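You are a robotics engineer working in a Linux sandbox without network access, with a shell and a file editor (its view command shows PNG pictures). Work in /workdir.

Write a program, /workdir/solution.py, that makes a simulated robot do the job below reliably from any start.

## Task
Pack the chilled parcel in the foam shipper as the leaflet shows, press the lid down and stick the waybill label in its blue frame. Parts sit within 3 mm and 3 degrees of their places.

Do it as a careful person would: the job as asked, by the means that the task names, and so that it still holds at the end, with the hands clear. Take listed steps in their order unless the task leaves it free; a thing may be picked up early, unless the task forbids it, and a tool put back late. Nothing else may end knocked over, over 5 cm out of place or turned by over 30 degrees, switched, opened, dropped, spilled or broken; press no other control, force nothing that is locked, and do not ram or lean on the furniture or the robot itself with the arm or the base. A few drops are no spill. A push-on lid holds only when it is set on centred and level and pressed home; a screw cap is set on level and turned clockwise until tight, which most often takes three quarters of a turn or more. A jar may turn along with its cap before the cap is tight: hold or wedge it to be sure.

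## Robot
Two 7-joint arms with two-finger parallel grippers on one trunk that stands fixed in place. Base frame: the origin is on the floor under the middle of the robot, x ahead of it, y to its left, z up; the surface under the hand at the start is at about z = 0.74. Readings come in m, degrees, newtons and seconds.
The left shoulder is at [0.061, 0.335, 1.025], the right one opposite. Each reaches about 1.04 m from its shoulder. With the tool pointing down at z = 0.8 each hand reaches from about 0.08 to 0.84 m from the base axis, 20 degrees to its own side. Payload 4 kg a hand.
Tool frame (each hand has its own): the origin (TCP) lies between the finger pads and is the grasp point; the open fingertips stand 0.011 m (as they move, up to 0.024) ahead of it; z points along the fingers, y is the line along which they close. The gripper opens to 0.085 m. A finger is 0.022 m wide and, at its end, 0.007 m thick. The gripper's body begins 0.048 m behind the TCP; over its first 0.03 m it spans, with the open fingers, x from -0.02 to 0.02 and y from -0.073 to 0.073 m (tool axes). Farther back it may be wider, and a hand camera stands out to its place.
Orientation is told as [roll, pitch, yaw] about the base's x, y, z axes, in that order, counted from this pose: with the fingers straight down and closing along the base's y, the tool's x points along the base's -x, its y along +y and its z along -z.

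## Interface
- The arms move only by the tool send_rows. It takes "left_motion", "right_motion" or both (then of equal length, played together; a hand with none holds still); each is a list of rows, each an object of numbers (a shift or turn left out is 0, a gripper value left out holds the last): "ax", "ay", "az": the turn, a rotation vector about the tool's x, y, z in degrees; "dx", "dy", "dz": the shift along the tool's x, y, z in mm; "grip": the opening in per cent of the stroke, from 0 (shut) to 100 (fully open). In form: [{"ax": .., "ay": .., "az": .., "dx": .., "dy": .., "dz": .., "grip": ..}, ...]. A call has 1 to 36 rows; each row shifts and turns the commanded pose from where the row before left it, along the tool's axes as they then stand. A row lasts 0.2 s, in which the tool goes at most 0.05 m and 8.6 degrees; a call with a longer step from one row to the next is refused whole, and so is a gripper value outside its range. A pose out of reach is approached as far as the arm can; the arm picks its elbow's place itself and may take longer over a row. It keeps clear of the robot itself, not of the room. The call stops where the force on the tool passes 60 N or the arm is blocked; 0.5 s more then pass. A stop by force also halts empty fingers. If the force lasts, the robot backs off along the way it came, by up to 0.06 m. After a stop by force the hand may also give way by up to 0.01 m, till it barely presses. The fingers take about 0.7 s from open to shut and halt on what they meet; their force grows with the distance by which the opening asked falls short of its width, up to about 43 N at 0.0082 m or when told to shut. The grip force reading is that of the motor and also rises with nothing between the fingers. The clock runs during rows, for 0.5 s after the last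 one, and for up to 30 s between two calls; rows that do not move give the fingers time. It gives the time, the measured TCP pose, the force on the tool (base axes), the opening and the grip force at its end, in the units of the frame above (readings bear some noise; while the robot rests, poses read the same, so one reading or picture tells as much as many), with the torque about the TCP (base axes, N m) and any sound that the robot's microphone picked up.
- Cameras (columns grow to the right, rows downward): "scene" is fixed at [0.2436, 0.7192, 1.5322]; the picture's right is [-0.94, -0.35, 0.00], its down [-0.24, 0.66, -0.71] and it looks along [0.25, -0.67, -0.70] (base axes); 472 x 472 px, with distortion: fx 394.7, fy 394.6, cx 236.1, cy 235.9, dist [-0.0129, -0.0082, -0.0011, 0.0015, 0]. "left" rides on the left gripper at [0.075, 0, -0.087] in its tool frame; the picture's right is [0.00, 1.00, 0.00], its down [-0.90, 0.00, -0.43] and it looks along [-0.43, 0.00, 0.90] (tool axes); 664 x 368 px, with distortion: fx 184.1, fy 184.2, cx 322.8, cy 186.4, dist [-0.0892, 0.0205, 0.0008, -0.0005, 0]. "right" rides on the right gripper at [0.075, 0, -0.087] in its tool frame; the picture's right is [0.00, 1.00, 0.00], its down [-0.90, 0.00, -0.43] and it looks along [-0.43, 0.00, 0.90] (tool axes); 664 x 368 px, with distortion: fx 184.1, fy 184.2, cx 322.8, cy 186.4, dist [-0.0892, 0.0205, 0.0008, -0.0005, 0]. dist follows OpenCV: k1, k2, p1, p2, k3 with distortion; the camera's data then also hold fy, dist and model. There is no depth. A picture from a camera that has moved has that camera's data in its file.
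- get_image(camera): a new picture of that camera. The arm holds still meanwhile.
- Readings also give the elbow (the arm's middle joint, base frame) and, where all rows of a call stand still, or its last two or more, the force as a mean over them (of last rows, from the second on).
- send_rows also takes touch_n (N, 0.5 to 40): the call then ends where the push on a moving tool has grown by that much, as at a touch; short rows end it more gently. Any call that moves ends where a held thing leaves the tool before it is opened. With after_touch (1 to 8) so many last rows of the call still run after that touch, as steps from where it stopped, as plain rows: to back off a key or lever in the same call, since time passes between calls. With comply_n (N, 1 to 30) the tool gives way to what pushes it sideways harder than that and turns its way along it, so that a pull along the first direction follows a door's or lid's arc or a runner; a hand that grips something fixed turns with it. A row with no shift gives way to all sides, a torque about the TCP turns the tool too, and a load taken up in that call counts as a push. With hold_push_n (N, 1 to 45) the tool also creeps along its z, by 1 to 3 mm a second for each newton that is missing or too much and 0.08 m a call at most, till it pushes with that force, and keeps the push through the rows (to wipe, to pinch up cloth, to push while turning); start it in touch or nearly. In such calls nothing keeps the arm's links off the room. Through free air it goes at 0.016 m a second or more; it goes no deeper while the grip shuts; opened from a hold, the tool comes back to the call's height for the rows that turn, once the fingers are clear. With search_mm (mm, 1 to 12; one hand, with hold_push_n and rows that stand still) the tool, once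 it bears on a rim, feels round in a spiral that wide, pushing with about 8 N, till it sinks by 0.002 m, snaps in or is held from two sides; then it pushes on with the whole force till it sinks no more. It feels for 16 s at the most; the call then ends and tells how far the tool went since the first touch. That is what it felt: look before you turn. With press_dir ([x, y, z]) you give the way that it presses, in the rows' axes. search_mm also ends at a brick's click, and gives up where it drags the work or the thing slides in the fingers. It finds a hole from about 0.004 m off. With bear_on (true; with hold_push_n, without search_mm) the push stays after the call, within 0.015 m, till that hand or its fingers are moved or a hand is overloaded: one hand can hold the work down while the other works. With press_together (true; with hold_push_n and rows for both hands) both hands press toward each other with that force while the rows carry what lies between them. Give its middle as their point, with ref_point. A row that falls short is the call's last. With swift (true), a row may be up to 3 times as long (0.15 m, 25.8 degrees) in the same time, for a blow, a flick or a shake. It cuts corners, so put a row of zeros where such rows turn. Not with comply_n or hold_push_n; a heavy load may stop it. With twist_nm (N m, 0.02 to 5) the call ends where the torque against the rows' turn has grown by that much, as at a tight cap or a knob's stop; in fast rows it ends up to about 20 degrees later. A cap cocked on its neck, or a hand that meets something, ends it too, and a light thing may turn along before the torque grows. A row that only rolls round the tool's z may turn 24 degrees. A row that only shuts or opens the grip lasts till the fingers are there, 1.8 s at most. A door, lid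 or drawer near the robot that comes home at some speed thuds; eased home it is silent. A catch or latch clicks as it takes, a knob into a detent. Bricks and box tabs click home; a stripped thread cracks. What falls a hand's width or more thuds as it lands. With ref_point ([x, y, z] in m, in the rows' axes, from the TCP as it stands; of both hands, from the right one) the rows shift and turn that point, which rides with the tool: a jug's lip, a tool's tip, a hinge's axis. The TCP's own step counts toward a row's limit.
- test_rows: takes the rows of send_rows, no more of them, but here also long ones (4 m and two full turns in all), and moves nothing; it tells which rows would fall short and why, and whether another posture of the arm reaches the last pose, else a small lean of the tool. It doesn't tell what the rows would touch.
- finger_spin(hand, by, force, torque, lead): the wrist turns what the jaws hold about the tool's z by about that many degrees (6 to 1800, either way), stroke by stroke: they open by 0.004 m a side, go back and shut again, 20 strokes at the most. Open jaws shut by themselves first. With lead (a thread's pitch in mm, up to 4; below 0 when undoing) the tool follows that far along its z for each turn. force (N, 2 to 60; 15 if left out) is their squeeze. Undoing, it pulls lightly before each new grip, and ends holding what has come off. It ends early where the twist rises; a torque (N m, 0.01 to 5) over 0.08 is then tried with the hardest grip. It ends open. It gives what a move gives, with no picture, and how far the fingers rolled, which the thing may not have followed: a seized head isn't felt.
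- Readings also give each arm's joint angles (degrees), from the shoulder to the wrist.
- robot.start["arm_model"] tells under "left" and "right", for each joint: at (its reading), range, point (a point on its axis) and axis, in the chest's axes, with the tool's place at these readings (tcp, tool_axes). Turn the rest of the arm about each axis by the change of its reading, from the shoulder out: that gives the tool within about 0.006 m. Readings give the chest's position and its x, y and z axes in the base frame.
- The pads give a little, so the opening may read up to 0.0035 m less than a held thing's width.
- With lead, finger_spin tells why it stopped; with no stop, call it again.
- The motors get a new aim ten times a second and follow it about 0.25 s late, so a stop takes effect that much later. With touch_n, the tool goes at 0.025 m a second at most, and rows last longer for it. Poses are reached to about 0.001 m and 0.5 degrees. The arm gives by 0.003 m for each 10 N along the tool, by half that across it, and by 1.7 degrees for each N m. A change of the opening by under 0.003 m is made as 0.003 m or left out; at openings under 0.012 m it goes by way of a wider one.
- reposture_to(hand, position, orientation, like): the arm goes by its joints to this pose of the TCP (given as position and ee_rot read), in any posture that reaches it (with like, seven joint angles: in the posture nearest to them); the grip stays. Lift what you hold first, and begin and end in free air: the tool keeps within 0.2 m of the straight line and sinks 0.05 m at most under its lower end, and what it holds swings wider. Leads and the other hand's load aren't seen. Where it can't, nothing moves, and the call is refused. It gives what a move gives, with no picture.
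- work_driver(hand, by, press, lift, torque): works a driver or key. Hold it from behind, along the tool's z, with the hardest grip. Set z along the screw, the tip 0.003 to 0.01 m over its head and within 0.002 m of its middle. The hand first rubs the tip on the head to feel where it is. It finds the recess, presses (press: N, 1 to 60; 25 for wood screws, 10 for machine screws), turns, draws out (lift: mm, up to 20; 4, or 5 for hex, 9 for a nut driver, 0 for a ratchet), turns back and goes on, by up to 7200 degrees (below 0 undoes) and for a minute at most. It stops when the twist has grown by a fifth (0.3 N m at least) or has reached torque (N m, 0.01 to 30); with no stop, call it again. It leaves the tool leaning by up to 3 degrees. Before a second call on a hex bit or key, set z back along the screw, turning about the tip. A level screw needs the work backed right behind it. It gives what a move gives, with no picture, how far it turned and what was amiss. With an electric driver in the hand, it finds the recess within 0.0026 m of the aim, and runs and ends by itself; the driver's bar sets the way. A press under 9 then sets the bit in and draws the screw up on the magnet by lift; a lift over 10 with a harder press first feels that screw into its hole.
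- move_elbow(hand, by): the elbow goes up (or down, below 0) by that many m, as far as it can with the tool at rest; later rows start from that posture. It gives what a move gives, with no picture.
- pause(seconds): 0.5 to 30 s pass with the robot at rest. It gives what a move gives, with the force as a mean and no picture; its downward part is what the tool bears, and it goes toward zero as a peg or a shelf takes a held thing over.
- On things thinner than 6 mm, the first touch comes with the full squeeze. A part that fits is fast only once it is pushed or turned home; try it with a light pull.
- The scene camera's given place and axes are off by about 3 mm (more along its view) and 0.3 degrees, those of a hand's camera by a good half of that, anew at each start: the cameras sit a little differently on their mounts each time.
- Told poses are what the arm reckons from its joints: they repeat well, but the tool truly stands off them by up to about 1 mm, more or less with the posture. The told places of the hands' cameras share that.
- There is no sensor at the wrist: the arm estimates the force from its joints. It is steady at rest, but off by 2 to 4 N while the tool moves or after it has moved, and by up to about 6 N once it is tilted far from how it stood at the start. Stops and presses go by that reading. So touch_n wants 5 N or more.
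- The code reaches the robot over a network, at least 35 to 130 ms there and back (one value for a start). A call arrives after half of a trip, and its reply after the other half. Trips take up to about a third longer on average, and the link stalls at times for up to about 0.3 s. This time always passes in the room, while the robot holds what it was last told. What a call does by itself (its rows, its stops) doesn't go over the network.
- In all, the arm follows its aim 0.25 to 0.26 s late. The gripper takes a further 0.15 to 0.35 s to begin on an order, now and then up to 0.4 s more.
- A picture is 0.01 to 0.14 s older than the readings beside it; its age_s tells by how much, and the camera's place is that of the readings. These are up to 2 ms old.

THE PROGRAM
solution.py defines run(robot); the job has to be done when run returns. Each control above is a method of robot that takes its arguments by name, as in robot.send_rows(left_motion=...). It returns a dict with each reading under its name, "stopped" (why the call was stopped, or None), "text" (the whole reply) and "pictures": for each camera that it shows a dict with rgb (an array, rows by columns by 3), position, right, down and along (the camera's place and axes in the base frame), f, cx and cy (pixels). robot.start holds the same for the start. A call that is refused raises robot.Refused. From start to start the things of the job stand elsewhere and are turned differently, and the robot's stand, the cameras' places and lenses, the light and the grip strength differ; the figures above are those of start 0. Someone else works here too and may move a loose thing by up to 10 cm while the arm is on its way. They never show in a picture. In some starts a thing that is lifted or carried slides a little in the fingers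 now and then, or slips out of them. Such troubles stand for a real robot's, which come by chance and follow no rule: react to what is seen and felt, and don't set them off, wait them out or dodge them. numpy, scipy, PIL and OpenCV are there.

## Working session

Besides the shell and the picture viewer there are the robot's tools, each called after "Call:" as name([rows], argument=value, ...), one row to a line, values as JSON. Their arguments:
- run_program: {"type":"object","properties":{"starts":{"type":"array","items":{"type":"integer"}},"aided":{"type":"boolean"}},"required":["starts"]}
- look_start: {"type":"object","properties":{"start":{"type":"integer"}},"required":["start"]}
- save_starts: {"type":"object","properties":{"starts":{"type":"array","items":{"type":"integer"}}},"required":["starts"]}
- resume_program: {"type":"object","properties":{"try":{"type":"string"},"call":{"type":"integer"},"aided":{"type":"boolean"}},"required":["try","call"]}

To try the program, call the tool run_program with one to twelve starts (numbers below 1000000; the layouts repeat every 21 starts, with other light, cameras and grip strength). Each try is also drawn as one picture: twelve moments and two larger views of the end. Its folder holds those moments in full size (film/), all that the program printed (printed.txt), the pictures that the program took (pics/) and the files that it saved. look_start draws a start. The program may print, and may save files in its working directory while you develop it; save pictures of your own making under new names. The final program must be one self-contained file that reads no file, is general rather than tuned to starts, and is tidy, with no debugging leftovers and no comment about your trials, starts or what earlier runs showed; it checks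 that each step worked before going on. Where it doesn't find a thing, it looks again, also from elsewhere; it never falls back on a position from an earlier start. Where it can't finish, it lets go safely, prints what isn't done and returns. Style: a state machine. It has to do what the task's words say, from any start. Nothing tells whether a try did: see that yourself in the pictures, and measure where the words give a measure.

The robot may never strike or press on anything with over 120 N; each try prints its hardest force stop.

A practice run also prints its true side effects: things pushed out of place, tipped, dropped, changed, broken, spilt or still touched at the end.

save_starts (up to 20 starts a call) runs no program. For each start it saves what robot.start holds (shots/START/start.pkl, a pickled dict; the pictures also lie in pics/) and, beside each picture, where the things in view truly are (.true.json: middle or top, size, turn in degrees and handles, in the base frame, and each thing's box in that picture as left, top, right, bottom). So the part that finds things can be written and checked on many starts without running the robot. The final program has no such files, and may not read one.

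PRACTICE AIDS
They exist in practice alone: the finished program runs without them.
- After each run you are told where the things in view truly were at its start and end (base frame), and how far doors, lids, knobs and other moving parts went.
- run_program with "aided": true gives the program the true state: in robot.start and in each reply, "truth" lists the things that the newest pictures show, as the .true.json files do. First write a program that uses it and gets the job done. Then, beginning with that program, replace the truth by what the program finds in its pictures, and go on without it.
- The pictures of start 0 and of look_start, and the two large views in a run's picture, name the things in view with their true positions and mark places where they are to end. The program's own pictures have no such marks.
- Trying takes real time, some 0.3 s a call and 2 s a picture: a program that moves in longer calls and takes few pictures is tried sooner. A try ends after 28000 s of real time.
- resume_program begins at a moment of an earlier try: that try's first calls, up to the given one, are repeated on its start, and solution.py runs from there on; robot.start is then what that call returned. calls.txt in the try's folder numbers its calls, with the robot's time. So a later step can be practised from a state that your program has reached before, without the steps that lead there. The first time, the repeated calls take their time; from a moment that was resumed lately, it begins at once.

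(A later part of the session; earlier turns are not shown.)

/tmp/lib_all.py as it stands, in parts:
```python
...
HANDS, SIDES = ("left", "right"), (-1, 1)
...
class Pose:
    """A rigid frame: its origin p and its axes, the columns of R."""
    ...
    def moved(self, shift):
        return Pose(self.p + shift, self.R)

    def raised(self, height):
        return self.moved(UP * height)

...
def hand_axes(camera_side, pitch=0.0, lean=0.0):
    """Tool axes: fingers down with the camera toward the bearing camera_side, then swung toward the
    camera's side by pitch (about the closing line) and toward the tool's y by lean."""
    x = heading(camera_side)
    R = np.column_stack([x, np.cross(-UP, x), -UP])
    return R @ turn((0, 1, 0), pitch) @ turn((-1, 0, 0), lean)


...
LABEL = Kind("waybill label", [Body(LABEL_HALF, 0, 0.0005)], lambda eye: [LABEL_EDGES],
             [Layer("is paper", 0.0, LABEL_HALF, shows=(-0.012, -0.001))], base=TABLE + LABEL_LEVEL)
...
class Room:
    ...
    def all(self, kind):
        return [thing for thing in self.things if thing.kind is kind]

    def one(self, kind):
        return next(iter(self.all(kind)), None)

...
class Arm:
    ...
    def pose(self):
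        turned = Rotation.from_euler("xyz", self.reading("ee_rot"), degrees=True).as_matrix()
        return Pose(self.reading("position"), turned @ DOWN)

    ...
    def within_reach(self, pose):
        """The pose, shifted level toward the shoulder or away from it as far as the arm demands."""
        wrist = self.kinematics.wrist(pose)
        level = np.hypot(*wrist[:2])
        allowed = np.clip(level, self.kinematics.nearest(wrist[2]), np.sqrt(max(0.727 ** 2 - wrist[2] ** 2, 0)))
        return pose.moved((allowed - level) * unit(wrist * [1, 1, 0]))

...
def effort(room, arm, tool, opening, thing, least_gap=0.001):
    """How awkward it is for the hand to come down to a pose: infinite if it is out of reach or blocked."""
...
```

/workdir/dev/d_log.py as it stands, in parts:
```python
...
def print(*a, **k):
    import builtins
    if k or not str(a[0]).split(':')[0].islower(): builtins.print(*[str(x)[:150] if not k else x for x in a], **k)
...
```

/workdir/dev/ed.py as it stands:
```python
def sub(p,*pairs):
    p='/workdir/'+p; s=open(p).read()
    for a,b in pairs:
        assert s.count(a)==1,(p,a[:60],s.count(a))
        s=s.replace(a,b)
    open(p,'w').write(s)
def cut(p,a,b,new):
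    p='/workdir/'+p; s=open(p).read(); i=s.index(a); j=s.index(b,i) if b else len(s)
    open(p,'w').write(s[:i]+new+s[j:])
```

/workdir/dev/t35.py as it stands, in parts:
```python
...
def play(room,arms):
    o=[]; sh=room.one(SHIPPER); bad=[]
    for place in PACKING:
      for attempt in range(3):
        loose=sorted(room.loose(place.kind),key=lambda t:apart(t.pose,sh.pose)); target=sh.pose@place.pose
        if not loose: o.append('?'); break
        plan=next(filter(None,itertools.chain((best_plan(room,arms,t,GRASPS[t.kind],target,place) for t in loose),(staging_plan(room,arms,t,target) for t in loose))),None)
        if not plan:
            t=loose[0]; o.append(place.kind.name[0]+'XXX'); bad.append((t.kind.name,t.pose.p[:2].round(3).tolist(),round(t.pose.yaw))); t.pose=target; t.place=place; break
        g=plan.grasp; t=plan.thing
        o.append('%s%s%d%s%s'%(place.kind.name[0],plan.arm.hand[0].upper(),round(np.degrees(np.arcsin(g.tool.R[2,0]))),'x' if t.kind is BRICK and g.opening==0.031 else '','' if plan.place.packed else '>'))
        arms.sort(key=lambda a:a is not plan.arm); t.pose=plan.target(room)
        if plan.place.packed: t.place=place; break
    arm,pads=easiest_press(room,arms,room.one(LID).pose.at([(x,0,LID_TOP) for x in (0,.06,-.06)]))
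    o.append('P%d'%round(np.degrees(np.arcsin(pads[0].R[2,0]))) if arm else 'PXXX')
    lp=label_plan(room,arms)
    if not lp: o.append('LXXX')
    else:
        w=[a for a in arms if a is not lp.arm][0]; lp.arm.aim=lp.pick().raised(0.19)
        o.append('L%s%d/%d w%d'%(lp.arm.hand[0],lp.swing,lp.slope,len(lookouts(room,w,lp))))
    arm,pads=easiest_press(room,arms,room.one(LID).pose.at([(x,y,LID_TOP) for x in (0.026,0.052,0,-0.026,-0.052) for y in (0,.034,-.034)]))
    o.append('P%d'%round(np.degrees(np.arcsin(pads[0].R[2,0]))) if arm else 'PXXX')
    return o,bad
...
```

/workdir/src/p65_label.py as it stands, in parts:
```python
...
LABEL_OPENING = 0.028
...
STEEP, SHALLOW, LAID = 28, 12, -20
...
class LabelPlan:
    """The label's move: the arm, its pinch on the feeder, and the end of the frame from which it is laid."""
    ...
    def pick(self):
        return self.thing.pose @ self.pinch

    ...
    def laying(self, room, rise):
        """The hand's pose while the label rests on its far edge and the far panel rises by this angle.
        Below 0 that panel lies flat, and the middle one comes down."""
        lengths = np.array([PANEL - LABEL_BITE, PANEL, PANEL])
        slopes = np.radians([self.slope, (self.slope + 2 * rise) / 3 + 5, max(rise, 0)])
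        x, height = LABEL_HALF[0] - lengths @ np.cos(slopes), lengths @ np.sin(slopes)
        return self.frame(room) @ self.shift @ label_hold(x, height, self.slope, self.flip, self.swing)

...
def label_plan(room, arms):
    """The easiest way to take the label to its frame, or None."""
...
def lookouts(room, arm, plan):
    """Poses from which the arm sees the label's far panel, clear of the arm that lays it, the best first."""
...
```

```bash
cd /workdir/dev; grep -n "def label_plan" -A 36 ../src/p65_label.py; (python3 t35.py brick 1 > /tmp/o1 2>&1; python3 t35.py brick 2 >> /tmp/o1 2>&1; python3 t35.py bottle 2 >> /tmp/o1 2>&1) &  (python3 t35.py lid 1 > /tmp/o2 2>&1; python3 t35.py ship 2 >> /tmp/o2 2>&1;  python3 t35.py ship 3 >> /tmp/o2 2>&1); wait; cat /tmp/o1 /tmp/o2 | grep "XXX\| w[0-3] \|rror"
```

```text
57:def label_plan(room, arms):
58-    """The easiest way to take the label to its frame, or None."""
59-    label, best, least = room.one(LABEL), None, np.inf
60-    for arm, flip, swing in itertools.product(arms, SIDES, (0, 12, -12, 24, -24, 36, -36)):
61-        pinches, lays = [], []
62-        for slope in (15, 25, 35, 45):
63-            tool = LabelPlan(arm, label, flip, swing, slope, 0, 44).pick()
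64-            cost = sum(effort(room, arm, tool.moved(-back * label.pose.R[:, 0]), LABEL_OPENING, label) for back in (0, 0.03))
65-            pinches.append((cost / 2 + (slope / 15) ** 2, slope))
66-        for end, slope in itertools.product((0, 180), range(44, 81, 6)):
67-            plan = LabelPlan(arm, label, flip, swing, 15, end, slope)
68-            cost = sum(effort(room, arm, plan.laying(room, rise), plan.release, label) for rise in (plan.hanging, LAID))
69-            lays.append((cost / 2 + slope / 4, end, slope))
70-        cost = min(pinches)[0] + min(lays)[0] + abs(swing) / 2
71-        if cost < least:
72-            best, least = LabelPlan(arm, label, flip, swing, min(pinches)[1], *min(lays)[1:]), cost
73-    return best
74-
75-
76-def lookouts(room, arm, plan):
77-    """Poses from which the arm sees the label's far panel, clear of the arm that lays it, the best first."""
78-    frame, options = plan.frame(room), []
79-    bodies = [plan.arm.body(pose, plan.release) for pose in plan.arc(room, plan.hanging + 20, LAID)[::-6] + [plan.arm.aim]]
80-    for side, (distance, height, pitch) in itertools.product(range(75, 286, 15), STANCES):
81-        post = frame @ Pose(FAR_PANEL - distance * heading(side) + height * UP, hand_axes(side, pitch))
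82-        cost = 50 * (distance + height) + abs(side - 180) / 30 + effort(room, arm, post, FULL_OPENING, None)
83-        if np.isfinite(cost):
84-            options.append((cost + arm.crowding(post, FULL_OPENING, bodies), post))
85-    return [post for cost, post in sorted(options, key=first) if np.isfinite(cost)]
86-
87-
88-def sight_frame(view, last):
89-    """The pose of the blue frame, from its far end in this view; None if it isn't about where it was."""
90-    edges = [line.only(line.points[:, 0] > 0.03) for line in frame_lines(0.0, pitch=0.003)]
91-    fit = Fit(lambda eye: edges, last, [view], reaches=(7, 4, 2, 2))
92-    return fit.pose if fit.good() and apart(fit.pose, last) < 0.008 else None
93-
7 [0.846 0.199] 98 3s lR12 sR0 sR0 hR0 hR0 cR0 cR0 cR0 cR0 iR10 iL10 iL0 iXXX lL0 P0 Lr0/44 w56 P0 [('ice brick', [0.846, 0.199], 98)]
0 [ 0.566 -0.152] 94 3s lR12 sR0 sR0 hR0 hR0 cR0 cR0 cR0 cR0 iL30 iL30 iL0 iL30> iL0 lL0 P0 Lr24/44 w0 P0 
8 [ 0.303 -0.203] 36 4s lR-12 sR-12 sR0 hR0 hR0 cR-15 cR-15 cR0 cR0 iR-30 iL0 iL0 iL0 lL0 P0 Lr0/44 w0 P0 
9 [ 0.342 -0.001] 17 3s lR12 sR0 sR0 hR0 hR0 cR0 cR0 cR0 cR0 iL0 iL0 iL0 iL40 lL0 P0 Lr0/56 w2 P0 
0 [ 0.568 -0.152] 98 3s lR12 sR0 sR0 hR0 hR0 cR0 cR0 cR0 cR0 iL40 iL30 iL0 iL30> iL0 lL0 P0 Lr24/44 w0 P0 
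8 [ 0.366 -0.227] 36 4s lR0 sR0 sR0 hR0 hR0 cR0 cR-15 cR0 cR0 iR-20 iR20 iL0 iL0 lL0 P0 Lr0/44 w3 P0 
```

```bash
cd /workdir/dev; python3 - <<'E'
from ed import *
s=open('/workdir/src/p65_label.py').read()
a=s.index('def label_plan(room, arms):'); b=s.index('def lookouts(')
s=s[:a]+'''def label_plan(room, arms):
    """The easiest way to take the label to its frame that the other arm can watch, or None."""
    label, options = room.one(LABEL), []
    for (arm, watcher), flip, swing in itertools.product((arms, arms[::-1]), SIDES, (0, 12, -12, 24, -24, 36, -36)):
        pinches, back = [], -0.03 * label.pose.R[:, 0]
        for slope in (15, 25, 35, 45):
            tool = LabelPlan(arm, label, flip, swing, slope, 0, 44).pick()
            cost = sum(effort(room, arm, pose, LABEL_OPENING, label) for pose in (tool, tool.moved(back)))
            pinches.append((cost / 2 + (slope / 15) ** 2 + abs(swing) / 2, slope))
        pinch_cost, pinch_slope = min(pinches)
        for end, slope in itertools.product((0, 180), range(44, 81, 6)):
            plan = LabelPlan(arm, label, flip, swing, pinch_slope, end, slope)
            cost = sum(effort(room, arm, plan.laying(room, rise), plan.release, label) for rise in (plan.hanging, LAID))
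            options.append((pinch_cost + cost / 2 + slope / 4, plan, watcher))
    return next((plan for cost, plan, watcher in sorted(options, key=first)
                 if np.isfinite(cost) and len(lookouts(room, watcher, plan)) > 2), None)


'''+s[b:]
open('/workdir/src/p65_label.py','w').write(s)
sub('dev/t35.py',("    lp=label_plan(room,arms)\n","    lab=room.one(LABEL); arm=min(arms,key=lambda a:np.linalg.norm(a.kinematics.shoulder-lab.pose.p)); arm.aim=arm.within_reach(lab.pose@Pose((-0.09,0,0.06),hand_axes(0,30)))\n    [a for a in arms if a is not arm][0].aim=[a for a in arms if a is not arm][0].rest\n    lp=label_plan(room,arms)\n"),("lp.arm.aim=lp.pick().raised(0.19)","lp.arm.aim=lp.arm.within_reach(lp.pick().moved(-0.03*lab.pose.R[:,0]).raised(0.19))"))
E
(python3 t35.py none 0 > /tmp/o1 2>&1 ;  python3 t35.py ship 0 >> /tmp/o1 2>&1) & (python3 t35.py ship 2 > /tmp/o2 2>&1;  python3 t35.py ship 3 >> /tmp/o2 2>&1); wait; cat /tmp/o1 /tmp/o2 | sed 's/ l[RL]-\?[0-9]* s.* l[RL]/ l/' | paste - - - -
```

```text
0  4s l0 P0 Lr0/44 w54 P0 	1  3s l0 P0 Lr0/50 w27 P0 	2  3s l0 P0 Lr0/44 w55 P0 	3  3s l0 P0 Lr0/44 w27 P0 
4  3s l0 P0 Lr0/44 w53 P0 	5  3s l0 P0 Lr0/44 w53 P0 	6  3s l0 P0 Lr0/44 w54 P0 	7  3s l0 P0 Lr0/44 w56 P0 
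8  3s l0 P0 Lr0/50 w11 P0 	9  3s l0 P0 Lr0/56 w13 P0 	10  3s l0 P0 Lr0/56 w20 P0 	11  4s l0 P0 Lr0/44 w56 P0 
12  4s l10 P0 Lr0/44 w19 P0 	13  4s l0 P0 Lr0/44 w52 P0 	14  3s l0 P0 Lr0/44 w53 P0 	15  4s l0 P0 Lr0/44 w54 P0 
16  3s l0 P0 Lr0/44 w53 P0 	17  3s l0 P0 Lr0/44 w53 P0 	18  3s l0 P0 Lr0/44 w32 P0 	19  4s l0 P0 Lr0/44 w53 P10 
0 [ 0.564 -0.158] 97 5s l0 P0 LXXX P0 	1 [ 0.488 -0.027] 14 4s l0 P0 Lr0/44 w32 P0 	2 [0.56  0.027] 93 4s l0 P0 Lr0/44 w55 P0 	3 [0.424 0.035] 18 3s l0 P0 Lr0/50 w34 P0 
4 [0.503 0.008] 96 4s l0 P0 Lr0/44 w55 P0 	5 [ 0.564 -0.077] 90 4s l0 P0 Lr0/44 w56 P0 	6 [ 0.591 -0.183] 84 3s l10 P0 Lr0/44 w52 P0 	7 [ 0.578 -0.137] 92 4s l0 P0 Lr0/44 w55 P0 
8 [ 0.312 -0.192] 37 7s l0 P0 Ll0/44 w18 P0 	9 [ 0.359 -0.017] 17 3s l0 P0 Lr0/56 w4 P0 	10 [ 0.386 -0.046] -7 3s l0 P0 Lr0/44 w18 P0 	11 [ 0.541 -0.069] 80 3s l0 P0 Lr0/44 w52 P0 
12 [0.425 0.068] 163 3s l10 P0 Lr0/50 w24 P0 	13 [ 0.527 -0.083] 100 3s l0 P0 Lr0/44 w59 P0 	14 [ 0.466 -0.022] 94 3s l0 P0 Lr0/44 w53 P0 	15 [0.548 0.001] 88 4s l0 P0 Lr0/44 w53 P0 
16 [ 0.551 -0.213] 102 3s l0 P0 Lr0/44 w54 P0 	17 [0.52  0.034] 85 3s l0 P0 Lr0/44 w52 P0 	18 [0.485 0.006] -7 3s l0 P0 Lr0/44 w22 P0 	19 [ 0.566 -0.026] 80 3s l0 P0 Lr0/44 w51 P0 
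0 [ 0.566 -0.152] 94 4s l0 P0 Lr-24/44 w55 P0 	1 [0.505 0.031] 0 3s l0 P0 Lr0/44 w24 P0 	2 [0.56  0.027] 93 4s l0 P0 Lr0/44 w55 P0 	3 [0.392 0.071] -15 3s l0 P0 Lr0/44 w21 P0 
4 [0.513 0.033] 72 3s l0 P0 Lr0/44 w49 P0 	5 [ 0.577 -0.048] 87 4s l0 P0 Lr0/44 w53 P0 	6 [ 0.587 -0.207] 78 3s l10 P0 Lr0/44 w48 P0 	7 [ 0.577 -0.218] 111 4s l0 P0 Lr0/44 w53 P0 
8 [ 0.303 -0.203] 36 6s l0 P0 Ll0/44 w22 P0 	9 [ 0.342 -0.001] 17 3s l0 P0 Lr0/56 w4 P0 	10 [ 0.416 -0.169] 0 3s l0 P0 Lr0/50 w24 P0 	11 [ 0.517 -0.074] 95 3s l0 P0 Lr0/44 w57 P0 
12 [ 0.457 -0.04 ] 161 3s l10 P0 Lr0/44 w21 P0 	13 [ 0.532 -0.046] 102 3s l0 P0 Lr0/44 w60 P0 	14 [ 0.453 -0.131] 83 3s l0 P0 Lr0/44 w53 P0 	15 [0.545 0.037] 84 4s l0 P0 Lr0/44 w53 P0 
16 [ 0.535 -0.109] 83 3s l0 P0 Lr0/44 w54 P0 	17 [ 0.547 -0.003] 97 3s l0 P0 Lr0/44 w58 P0 	18 [ 0.401 -0.034] 7 3s l0 P0 Lr0/56 w13 P0 	19 [ 0.58  -0.021] 94 4s l0 P0 Lr0/44 w57 P0 
0 [ 0.568 -0.152] 98 4s l0 P0 Lr-24/44 w55 P0 	1 [0.369 0.038] -1 4s l0 P0 Lr0/50 w11 P0 	2 [0.56  0.027] 93 4s l0 P0 Lr0/44 w55 P0 	3 [0.508 0.034] 20 4s l0 P0 Lr0/44 w32 P0 
4 [0.502 0.031] 90 4s l0 P0 Lr0/44 w52 P0 	5 [ 0.502 -0.059] 76 4s l0 P0 Lr0/44 w51 P0 	6 [ 0.615 -0.213] 86 3s l20 P0 Lr0/44 w53 P0 	7 [ 0.579 -0.169] 101 3s l0 P0 Lr0/44 w54 P0 
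8 [ 0.366 -0.227] 36 4s l0 P0 Lr0/44 w3 P0 	9 [0.48  0.028] -9 3s l0 P0 Lr0/44 w22 P0 	10 [ 0.415 -0.141] 18 3s l0 P0 Lr0/56 w14 P0 	11 [ 0.53  -0.082] 99 3s l0 P0 Lr0/44 w58 P0 
12 [ 0.422 -0.025] 164 3s l10 P0 Lr0/44 w27 P0 	13 [ 0.542 -0.106] 94 4s l0 P0 Lr0/44 w57 P0 	14 [ 0.44  -0.081] 74 3s l0 P0 Lr0/44 w49 P0 	15 [ 0.544 -0.015] 99 4s l0 P0 Lr0/44 w58 P0 
16 [ 0.583 -0.178] 91 4s l0 P0 Lr0/44 w54 P0 	17 [0.505 0.027] 76 4s l0 P0 Lr0/44 w49 P0 	18 [ 0.485 -0.108] 0 3s l0 P0 Lr0/44 w26 P0 	19 [ 0.571 -0.016] 98 3s l0 P0 Lr0/44 w55 P0 
```

```bash
cd /workdir; cat src/p30_view.py src/p35_fit.py; cat src/p*.py | awk 'length>120' | wc -l; cat src/p*.py | awk 'length>130' | wc -l; python3 -m pyflakes --version
```

```text
# ---------------------------------------------------------------- pictures

def ramp(value, low, high):
    return np.clip((value - low) / (high - low), 0, 1)


def excess(a, b):
    return (a - b) / (a + b + 8)


# Picture planes in which edges are looked for, and masks that tell how much a pixel is of a colour.
PLANES = {
    "light": lambda r, g, b: 0.45 * r + 0.4 * g + 0.15 * b,
    "red": lambda r, g, b: r - g,
    "yellow": lambda r, g, b: g - b,
    "blue": lambda r, g, b: b - r,
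    "brown": lambda r, g, b: r - b,
    "card": lambda r, g, b: 50 * PLANES["is brown"](r, g, b),
    "is white": lambda r, g, b: ramp(np.minimum(r, b), 105, 140),
    "is paper": lambda r, g, b: ramp(cv2.dilate(np.minimum(r, b), np.ones((2, 2))), 125, 175),
    "is cream": lambda r, g, b: ramp(excess(r, b), -0.02, 0.0) * ramp(g, 80, 100),
    "is red": lambda r, g, b: ramp(excess(r, g), 0.2, 0.3),
    "is yellow": lambda r, g, b: ramp(excess(np.minimum(r, g), b), 0.3, 0.42),
    "is blue": lambda r, g, b: ramp(excess(b, r), 0.21, 0.3),
    "is ice": lambda r, g, b: np.maximum(PLANES["is blue"](r, g, b), ramp(b - r, 45, 65)),
    "is card": lambda r, g, b: PLANES["is brown"](r, g, b) * ramp(excess(g, b), 0.10, 0.16),
    "is ink": lambda r, g, b: ramp(b - r - cv2.medianBlur(b - r, 5), 2, 14),
    "is brown": lambda r, g, b: (ramp(excess(r, b), 0.06, 0.14) * ramp(excess(r, g), 0.03, 0.07)
                                 * ramp(excess(r, g), 0.32, 0.24) * ramp(excess(g, b), 0.48, 0.38)),
}
TABLE_COLOUR = np.array([91.0, 108.0, 120.0])


class View:
    """One picture with its camera. `mount` corrects the camera's told place, in the camera's own axes;
    `gain` evens out its colours; `clear` marks the pixels that show the room."""

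    def __init__(self, picture, mount=None, gain=1.0):
        self.rgb = (np.asarray(picture["rgb"]) * gain).astype(np.float32)
        axes = np.column_stack([picture["right"], picture["down"], picture["along"]])
        self.told = Pose(picture["position"], Rotation.from_matrix(axes).as_matrix())
        self.camera = self.told @ (mount or Pose())
        self.focal = np.array([picture["f"], picture.get("fy", picture["f"])])
        self.centre = np.array([picture["cx"], picture["cy"]])
        self.dist = np.asarray(picture.get("dist", np.zeros(5)), float)
        self.clear = np.zeros(self.rgb.shape[:2], np.float32)
        self.clear[2:-2, 2:-2] = 1
        self.planes = {}

    def pixels(self, q):
        """Pixels of points in the camera's axes; those behind it land far outside the picture."""
        ahead = q[..., 2] > 0.01
        xy = np.clip(q[..., :2] / np.where(ahead, q[..., 2], 1.0)[..., None], -5, 5)
        x, y = xy[..., 0], xy[..., 1]
        k1, k2, p1, p2, k3 = self.dist
        r = x * x + y * y
        g = 1 + r * (k1 + r * (k2 + r * k3))
        bent = np.stack([x * g + 2 * p1 * x * y + p2 * (r + 2 * x * x),
                         y * g + 2 * p2 * x * y + p1 * (r + 2 * y * y)], -1)
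        return np.where((ahead & (r < 6))[..., None], bent * self.focal + self.centre, -1000.0)

    def project(self, points):
        return self.pixels(self.camera.local(points))

    def hide(self, points, margin=3):
        """Marks the picture of the convex body round these points as not clear."""
        share = np.linspace(0, 1, 4)[:, None, None, None]
        uv = self.project((points[:, None] * share + points[None] * (1 - share)).reshape(-1, 3))
        uv = uv[uv[:, 0] > -999]
        if len(uv) > 2:
            hull = cv2.convexHull(np.round(uv).astype(np.int32))
            cv2.fillConvexPoly(self.clear, hull, 0)
            cv2.polylines(self.clear, [hull], True, 0, 2 * margin)

    def without(self, bodies):
        """This view with several bodies hidden."""
        view = copy.copy(self)
        view.clear = self.clear.copy()
        for points in bodies:
            view.hide(points, 1)
        return view

    def hide_fingers(self, tool, opening):
        sections = finger_sections(opening)
        for a, b in zip(sections, sections[1:]):
            for side in (1, -1):
                self.hide(tool.at(np.vstack([a, b]) * [1, side, 1]))
        self.hide(tool.at(box_corners((-0.02, 0.02), (-0.02, 0.02), (-0.085, -0.050))))

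    def hide_hand(self, tool, opening):
        """Marks the picture of the other hand as not clear."""
        self.hide_fingers(tool, opening)
        points = hand_points(FULL_OPENING)
        self.hide(tool.at(points[points[:, 2] < -0.07]))

    def plane(self, name):
        if name not in self.planes:
            self.planes[name] = np.ascontiguousarray(PLANES[name](*cv2.split(self.rgb)), np.float32)
        return self.planes[name]

    @staticmethod
    def sample(image, uv):
        uv = np.asarray(uv, np.float32)
        if uv.ndim == 3:
            return cv2.remap(image, uv, None, cv2.INTER_LINEAR)
        return cv2.remap(image, uv[None], None, cv2.INTER_LINEAR)[0]

    def sees(self, points):
        return self.sample(self.clear, self.project(points)) > 0.99

    def table_colours(self):
        """The colours of the pixels that look like the bare table."""
        x, y = np.meshgrid(np.arange(0.28, 0.8, 0.012), np.arange(-0.5, 0.45, 0.012))
        points = np.column_stack([x.ravel(), y.ravel(), np.full(x.size, TABLE)])
        colours = self.sample(self.rgb, self.project(points))[self.sees(points)]
        blueness = excess(colours[:, 2], colours[:, 0])
        return colours[(blueness > 0.03) & (blueness < 0.26) & (colours[:, 1] > 1.05 * colours[:, 0])]


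# ---------------------------------------------------------------- fitting shapes to pictures

class Edges:
    """Points on a thing's edges, in its own axes, each with the edge's direction and the side on which
    the picture plane is brighter."""

    def __init__(self, plane, points, along, bright, least=3.0):
        self.plane, self.points, self.along, self.bright, self.least = plane, points, along, bright, least

    def only(self, keep):
        return Edges(self.plane, self.points[keep], self.along[keep], self.bright[keep], self.least)


def rectangle(plane, half, z, bright_inside=True, pitch=0.006, trim=0.004):
    """The edges of a level rectangle."""
    points, along, inward = [], [], []
    for axis in (0, 1):
        run = np.linspace(trim - half[axis], half[axis] - trim, max(3, int(2 * half[axis] / pitch)))
        t, n = np.eye(3)[axis], np.eye(3)[1 - axis]
        for sign in (-1, 1):
            points.append(run[:, None] * t + sign * half[1 - axis] * n + z * UP)
            along.append(np.tile(t, (len(run), 1)))
            inward.append(np.tile(-sign * n, (len(run), 1)))
    return Edges(plane, np.vstack(points), np.vstack(along), np.vstack(inward) * (1 if bright_inside else -1))


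def silhouette(plane, pieces, eye, pitch=0.003):
    """The outline, seen from `eye`, of convex pieces that are brighter than what lies behind them."""
    ahead = unit(np.vstack(pieces).mean(0) - eye)
    across = np.linalg.svd(ahead[None])[2][1:]

    def flat(points):
        return (100 * (points - eye) @ across.T / np.maximum((points - eye) @ ahead, 1e-3)[:, None]).astype(np.float32)

    rings = [piece[cv2.convexHull(flat(piece), returnPoints=False)[:, 0]] for piece in pieces]
    points, along, bright = [], [], []
    for ring, piece in zip(rings, pieces):
        others = [flat(other) for other in rings if other is not ring]
        for a, b in zip(ring, np.roll(ring, -1, 0)):
            count = max(1, round(np.linalg.norm(b - a) / pitch))
            run = a + (b - a) * ((np.arange(count) + 0.5) / count)[:, None]
            for point, (u, v) in zip(run, flat(run).tolist()):
                if all(cv2.pointPolygonTest(other, (u, v), True) < -0.3 for other in others):
                    points.append(point)
                    along.append(b - a)
                    bright.append(piece.mean(0) - point)
    points, along, bright = (np.reshape(v, (-1, 3)) for v in (points, along, bright))
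    return Edges(plane, points, unit(along), unit(bright), least=6.0)


class Trace:
    """Where a picture shows a thing's edges: each point's step, looked for within `reach` pixels across it."""

    def __init__(self, view, edges, pose, reach):
        self.view, self.looked = view, 0
        self.points, self.uv, self.normal = np.zeros((0, 3)), np.zeros((0, 2)), np.zeros((0, 2))
        if len(edges.points):
            edges = edges.only(view.sees(pose.at(edges.points)))
        if len(edges.points):
            self.measure(edges, pose, reach)

    def measure(self, edges, pose, reach):
        view, world = self.view, pose.at(edges.points)
        uv = view.project(world)
        along = unit(view.project(world + 1e-4 * edges.along @ pose.R.T) - uv + 1e-9)
        normal = along[:, ::-1] * [1, -1]
        side = ((view.project(world + 1e-4 * edges.bright @ pose.R.T) - uv) * normal).sum(1)
        normal *= np.where(side < 0, -1, 1)[:, None]
        steps = np.arange(-reach - 1.5, reach + 1.51, 0.5)
        line = uv[:, None] + steps[:, None] * normal[:, None]
        profile = sum(view.sample(view.plane(edges.plane), line + k * along[:, None]) for k in (-0.7, 0, 0.7)) / 3
        slope = (profile[:, 4:] + profile[:, 3:-1] - profile[:, 1:-3] - profile[:, :-4]) / 3
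        clear = view.sample(view.clear, line[:, 3:-3]) > 0.99
        steps, rows = steps[3:-3], np.arange(len(uv))
        peaks = slope[:, 1:-1] * (clear & (slope[:, 1:-1] >= slope[:, :-2]) & (slope[:, 1:-1] > slope[:, 2:]))
        best = np.argmax(peaks * np.exp(-0.5 * (steps / reach) ** 2), 1)
        before, at, after = (slope[rows, best + k] for k in range(3))
        offset = steps[best] + 0.25 * np.clip((after - before) / np.maximum(2 * at - before - after, 1e-6), -1, 1)
        found = peaks[rows, best] > edges.least
        self.looked = len(uv)
        self.points, self.uv, self.normal = edges.points[found], (uv + offset[:, None] * normal)[found], normal[found]

    def misses(self, pose, camera=None):
        seen = self.view.pixels((camera or self.view.camera).local(pose.at(self.points)))
        return ((seen - self.uv) * self.normal).sum(1)


def traces(shape, pose, views, reach):
    found = [Trace(view, edges, pose, reach) for view in views for edges in shape(pose.local(view.camera.p))]
    return [t for t in found if t.looked]


def solve(misses, start, scale, rounds=3):
    """Robust least squares. `misses(x)` is in pixels; x counts in expected spreads, which hold it near 0."""
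    x = np.array(start, float)
    for _ in range(rounds):
        r = misses(x)
        J = np.column_stack([(misses(x + 1e-3 * e) - r) / 1e-3 for e in np.eye(len(x))])
        w = 1 / (1 + (r / scale) ** 2) ** 2
        x -= np.linalg.solve(J.T @ (J * w[:, None]) + np.eye(len(x)), J.T @ (w * r) + x)
    return x


def freedoms(*ways):
    """The ways in which a fit may move a thing: ("shift", direction, metres) or ("turn", axis, degrees)."""
    return np.array([np.r_[unit(v) * size, 0, 0, 0] if way == "shift" else np.r_[0, 0, 0, unit(v) * np.radians(size)]
                     for way, v, size in ways])


ON_LEVEL = freedoms(("shift", (1, 0, 0), 0.01), ("shift", (0, 1, 0), 0.01), ("turn", UP, 8))
ANYHOW = freedoms(("shift", (1, 0, 0), 0.005), ("shift", (0, 1, 0), 0.005), ("shift", UP, 0.008),
                  ("turn", UP, 3), ("turn", (1, 0, 0), 3), ("turn", (0, 1, 0), 3))


class Fit:
    """A shape fitted to pictures: its pose, how many edge points could be seen and the share that agree."""

    def __init__(self, shape, guess, views, free=ON_LEVEL, reaches=(5, 3, 2)):
        x, self.pose, found = np.zeros(len(free)), guess, []
        for reach in reaches:
            found = traces(shape, self.pose, views, reach)
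            if not found:
                break
            x = solve(lambda x: np.concatenate([t.misses(guess.nudged(x @ free)) for t in found]), x, reach / 2.5)
            self.pose = guess.nudged(x @ free)
        self.seen = sum(t.looked for t in found)
        self.share = sum(int((np.abs(t.misses(self.pose)) < 1.0).sum()) for t in found) / max(self.seen, 1)

    def good(self, share=0.55, seen=20):
        return self.share >= share and self.seen >= seen


def calibrate(views, shape, guess, mount):
    """Finds a hand camera's mount error from its pictures of a level thing. Gives it and the thing's pose."""
    spread = np.array([0.002, 0.002, 0.002, 0.004, 0.004, 0.004])
    x = np.r_[np.r_[mount.p, np.radians(turn_vector(mount.R))] / spread, np.zeros(3)]

    def unpack(x):
        return Pose().nudged(x[:6] * spread), guess.nudged(x[6:] @ ON_LEVEL)

    def misses(x):
        mount, pose = unpack(x)
        return np.concatenate([np.zeros(0)] + [t.misses(pose, t.view.told @ mount) for t in found])

    for reach in (8, 6, 4, 2, 2):
        mount, pose = unpack(x)
        for view in views:
            view.camera = view.told @ mount
        found = traces(shape, pose, views, reach)
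        x = solve(misses, x, reach / 3)
    return unpack(x)


class Layer:
    """A level cut through a thing, for the search: a rounded rectangle with a band that shows the mask's
    colour and a band that doesn't. Bands count from the outline outward."""

    def __init__(self, mask, z, half, radius=0.0, shows=(-1, -0.001), lacks=(0.003, 0.010), centre=0.0):
        self.mask, self.z, self.half, self.radius = mask, z, np.array(half), radius
        self.shows, self.lacks, self.centre = shows, lacks, centre

    def kernel(self, yaw, cell):
        n = int((np.hypot(*self.half) + abs(self.centre) + 0.014) / cell)
        fine = (np.arange(-3 * n - 1, 3 * n + 2) * cell / 3).astype(np.float32)
        c, s = np.float32(heading(yaw)[:2])
        a = np.abs(fine[:, None] * c + fine * s - np.float32(self.centre)) - np.float32(self.half[0] - self.radius)
        b = np.abs(fine * c - fine[:, None] * s) - np.float32(self.half[1] - self.radius)
        d = np.hypot(np.maximum(a, 0), np.maximum(b, 0)) + np.minimum(np.maximum(a, b), 0) - self.radius
        shows, lacks = ((d > low) & (d < high) for low, high in (self.shows, self.lacks))
        kernel = (shows / shows.sum() - lacks / lacks.sum()).astype(np.float32)
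        return 9 * cv2.resize(kernel, (2 * n + 1, 2 * n + 1), interpolation=cv2.INTER_AREA)


def search(layers, yaws, views, area, base, cell, count):
    """The likeliest places of a thing that stands on the level `base` within the area (x0, x1, y0, y1)."""
    rim = max(np.hypot(*layer.half) for layer in layers)
    xs, ys = np.arange(area[0] - rim, area[1] + rim, cell), np.arange(area[2] - rim, area[3] + rim, cell)
    grid = np.stack(np.meshgrid(xs, ys, [0.0], indexing="ij"), -1)[:, :, 0]
    maps = []
    for layer in layers:
        points = grid + UP * (base + layer.z)
        total, weight = np.zeros(grid.shape[:2], np.float32), np.full(grid.shape[:2], 0.01, np.float32)
        for view in views:
            uv, rays = view.project(points), view.camera.p - points
            w = view.sample(view.clear, uv) * rays[..., 2] / np.linalg.norm(rays, axis=-1) ** 2
            total += w * view.sample(view.plane(layer.mask), uv)
            weight += w
        maps.append(total / weight)
    scores = np.array([sum(cv2.filter2D(level, -1, layer.kernel(yaw, cell), borderType=cv2.BORDER_CONSTANT)
                           for layer, level in zip(layers, maps)) for yaw in yaws]) / len(layers)
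    best, which = scores.max(0), scores.argmax(0)
    inside = (grid[..., 0] >= area[0]) & (grid[..., 0] <= area[1]) & (grid[..., 1] >= area[2]) & (grid[..., 1] <= area[3])
    peaks = np.argwhere((best == ndimage.maximum_filter(best, int(0.03 / cell))) & (best > 0.15) & inside)
    peaks = sorted(peaks.tolist(), key=lambda ij: -best[ij[0], ij[1]])[:count]
    return [(Pose.flat(xs[i], ys[j], base, yaws[which[i, j]]), float(best[i, j])) for i, j in peaks]
35
7
python3.13: No module named pyflakes
```

```bash
cd /workdir; grep -n '.\{121,\}' src/p*.py; cat src/p*.py > /tmp/all.py; python3 - <<'E'
import ast,re,collections
s=open('/tmp/all.py').read(); t=ast.parse(s)
defs=set()
for n in ast.walk(t):
    if isinstance(n,(ast.FunctionDef,ast.ClassDef)): defs.add(n.name)
    if isinstance(n,ast.Name) and isinstance(n.ctx,ast.Store): defs.add(n.id)
    if isinstance(n,ast.Attribute) and isinstance(n.ctx,ast.Store): defs.add(n.attr)
    if isinstance(n,ast.arg): defs.add(n.arg)
    if isinstance(n,ast.alias): defs.add(n.asname or n.name)
used=set()
for n in ast.walk(t):
    if isinstance(n,ast.Name) and isinstance(n.ctx,ast.Load): used.add(n.id)
    if isinstance(n,ast.Attribute) and isinstance(n.ctx,ast.Load): used.add(n.attr)
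print(defs-used)
for k in re.findall(r'^    "([a-z ]+)": lambda',s,re.M): print(k,s.count('"%s"'%k),end='; ')
E
grep -n "centre=" /tmp/all.py
```

```text
src/p35_fit.py:194:    inside = (grid[..., 0] >= area[0]) & (grid[..., 0] <= area[1]) & (grid[..., 1] >= area[2]) & (grid[..., 1] <= area[3])
src/p40_kinds.py:104:    return [rectangle("blue", np.add(FRAME_HALF, side * FRAME_LINE / 2) * (1, width), z, side > 0, pitch, 0.007) for side in SIDES]
src/p50_arm.py:24:    return [dict(zip(("dx", "dy", "dz", "ax", "ay", "az"), np.r_[1000 * a.local(b.p), turn_vector(a.R.T @ b.R)].tolist()))
src/p50_arm.py:157:            routes.append((min(room.gaps(pose.at(self.shape()), self.load and self.load.thing).min() for pose in across), across))
src/p50_arm.py:177:            path = [pose for a, b in zip(corners, corners[1:]) if np.linalg.norm(a.p - b.p) > 2e-4 or a.angle_to(b) > 0.1
src/p60_plan.py:61:    BRICK: [top_grasp(BRICK, 0.019, opening, 0.026, 0.0495, side, pitch, x, cost=cost) for side in (0, 180) for pitch in PITCHES
src/p60_plan.py:67:SPARE_GRASPS = {BRICK: [top_grasp(BRICK, 0.055, 0.075, 0.07, 0.04, side, pitch) for side in (90, 270) for pitch in PITCHES]}
src/p60_plan.py:152:    return effort(room, arm, thing.pose @ grasp.tipped @ grasp.tool, grasp.opening, thing, -0.001 if thing.fallen else 0.001)
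src/p60_plan.py:211:        cost = sum(effort(room, arm, pose, FULL_OPENING, None) / 3 + 30 * np.linalg.norm(pose.at(CAMERA_AT) - spot - offset)
src/p65_label.py:78:    bodies = [plan.arm.body(pose, plan.release) for pose in plan.arc(room, plan.hanging + 20, LAID)[::-6] + [plan.arm.aim]]
src/p65_label.py:126:            panel = Pose.flat(x / 1000, y / 1000, 0, yaw) @ FAR_EDGE @ Pose(R=turn((0, 1, 0), rise)) @ Pose((-PANEL / 2, 0, 0))
src/p65_label.py:127:            return cv2.matchTemplate(ink(view, frame @ panel, self.HALF + (0, reach)), self.ink, cv2.TM_CCOEFF_NORMED)[0]
src/p68_find.py:24:    poses = [Fit(RACK.shape, pose, views, reaches=(8, 4, 2, 2)).pose for pose, score in RACK.spot(views, BENCH, 4) if score > 0.55]
src/p68_find.py:43:        contents = [(guess @ top.pose.inv() @ thing.pose).at(thing.kind.corners) for thing in room.things if thing.place and not lid]
src/p68_find.py:53:    guesses = [last] + [pose for base in (0, 0.03, LEDGE, 0.075) for pose, _ in LID.spot(views, around(last, 0.16), 1, TABLE + base)]
src/p68_find.py:89:    fit = Fit(lambda eye: [silhouette("blue", [finger], eye, 0.002)], tool, [view], freedoms(("shift", tool.R[:, 0], 0.003)))
src/p69_fallen.py:46:            sums.append(((weights * (view.sample(evidence, view.project(points)) - sunk[:, None])).sum(1), weights.sum(1)))
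src/p69_fallen.py:57:        votes = np.array([view.sample(cv2.GaussianBlur(np.maximum(image, 0), (0, 0), 4), view.project(grid.reshape(-1, 10, 3)))
src/p69_fallen.py:60:        centres, turns = grid[rng.choice(len(grid), 1500, p=votes / votes.sum())], Rotation.random(1500, rng).as_matrix()
src/p69_fallen.py:79:        return self.at_rest(min(ways, key=lambda way: self.marks_brightness(way, bare) - 20 * way.R[2, 2]) @ Pose(-self.middle))
src/p69_fallen.py:104:    return Look(kind, [kind.corners], "is card", "brown", [(x, 0, bottom + z) for x in slots for z in np.arange(0.002, 0.02, 0.002)])
src/p69_fallen.py:143:        for y, spot, lean, pitch, bite in itertools.product(np.outer(SIDES, across), spots, leans, (0, 20, -20, 40, -40),
src/p69_fallen.py:173:        options.append((sum(effort(room, plan.arm, pose @ plan.grasp.tool, plan.grasp.opening, thing) for plan in plans), pose))
src/p69_fallen.py:176:        if np.isfinite(cost + taking.arm.crowding((pose @ taking.grasp.tool) @ Pose(-0.09 * UP), taking.grasp.opening, [body])):
src/p69_fallen.py:184:              if room.gaps((thing.pose @ grasp.tipped @ grasp.tool).at(hand_points(grasp.width)), thing, 0.001).min() > -0.0025]
src/p69_fallen.py:188:    picks = [Plan(arm, thing, grasp, None, 0, grasp.cost + pick_effort(room, arm, thing, grasp)) for arm in arms for grasp in grasps]
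src/p69_fallen.py:194:    for cost, pick, put in itertools.islice((pair for pair in pairs if hands_apart(pair[1].grasp, pair[2].grasp) > 0.015), 24):
src/p69_fallen.py:209:    ends = (middle + np.outer(SIDES, thing.pose.R[:, 0]) * max(thing.kind.size - 0.03, 0)) * [1, 1, 0] + (TABLE + 0.01) * UP
src/p69_fallen.py:224:    behind = [(4, thing.pose.at((-side * (kind.size + 0.016), 0, z)) * [1, 1, 0] + TABLE * UP, side * thing.pose.R[:, 0])
src/p69_fallen.py:228:        pads = [fingertips(spot, hand_axes(thing.pose.yaw + side, pitch)) for side in range(0, 360, 30) for pitch in (0, 25, 45)]
src/p69_fallen.py:229:        pads = sorted(((effort(room, arm, pad, 0.0, thing, -0.001) + 20 * pad.R[2, 2], pad) for pad in pads), key=first)[:4]
src/p69_fallen.py:231:        options += [(cost + pad_cost + more + max(effort(room, arm, pad.moved(t * shift), 0.0, thing, -0.001) for t in (0.5, 1)),
src/p70_job.py:162:        loose, target = sorted(room.loose(place.kind), key=lambda thing: apart(thing.pose, shipper)), shipper @ place.pose
src/p70_job.py:216:        arm.line(arm.aim.moved(0.02 * (UP if plan.thing.fallen else (plan.thing.pose @ plan.grasp.tipped).R[:, 2])), 0.007)
src/p70_job.py:498:            options.append((effort(room, arm, shown, 0.0, plan.thing) + effort(room, watcher, post, FULL_OPENING, None), shown, post))
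{'__init__', '_', '__matmul__'}
light 5; red 3; yellow 3; blue 5; brown 4; card 2; is white 4; is paper 3; is cream 2; is red 2; is yellow 2; is blue 3; is ice 2; is card 2; is ink 2; is brown 4; 523:    def __init__(self, mask, z, half, radius=0.0, shows=(-1, -0.001), lacks=(0.003, 0.010), centre=0.0):
578:    def __init__(self, half, bottom, top, centre=(0, 0), radius=0.0):
```

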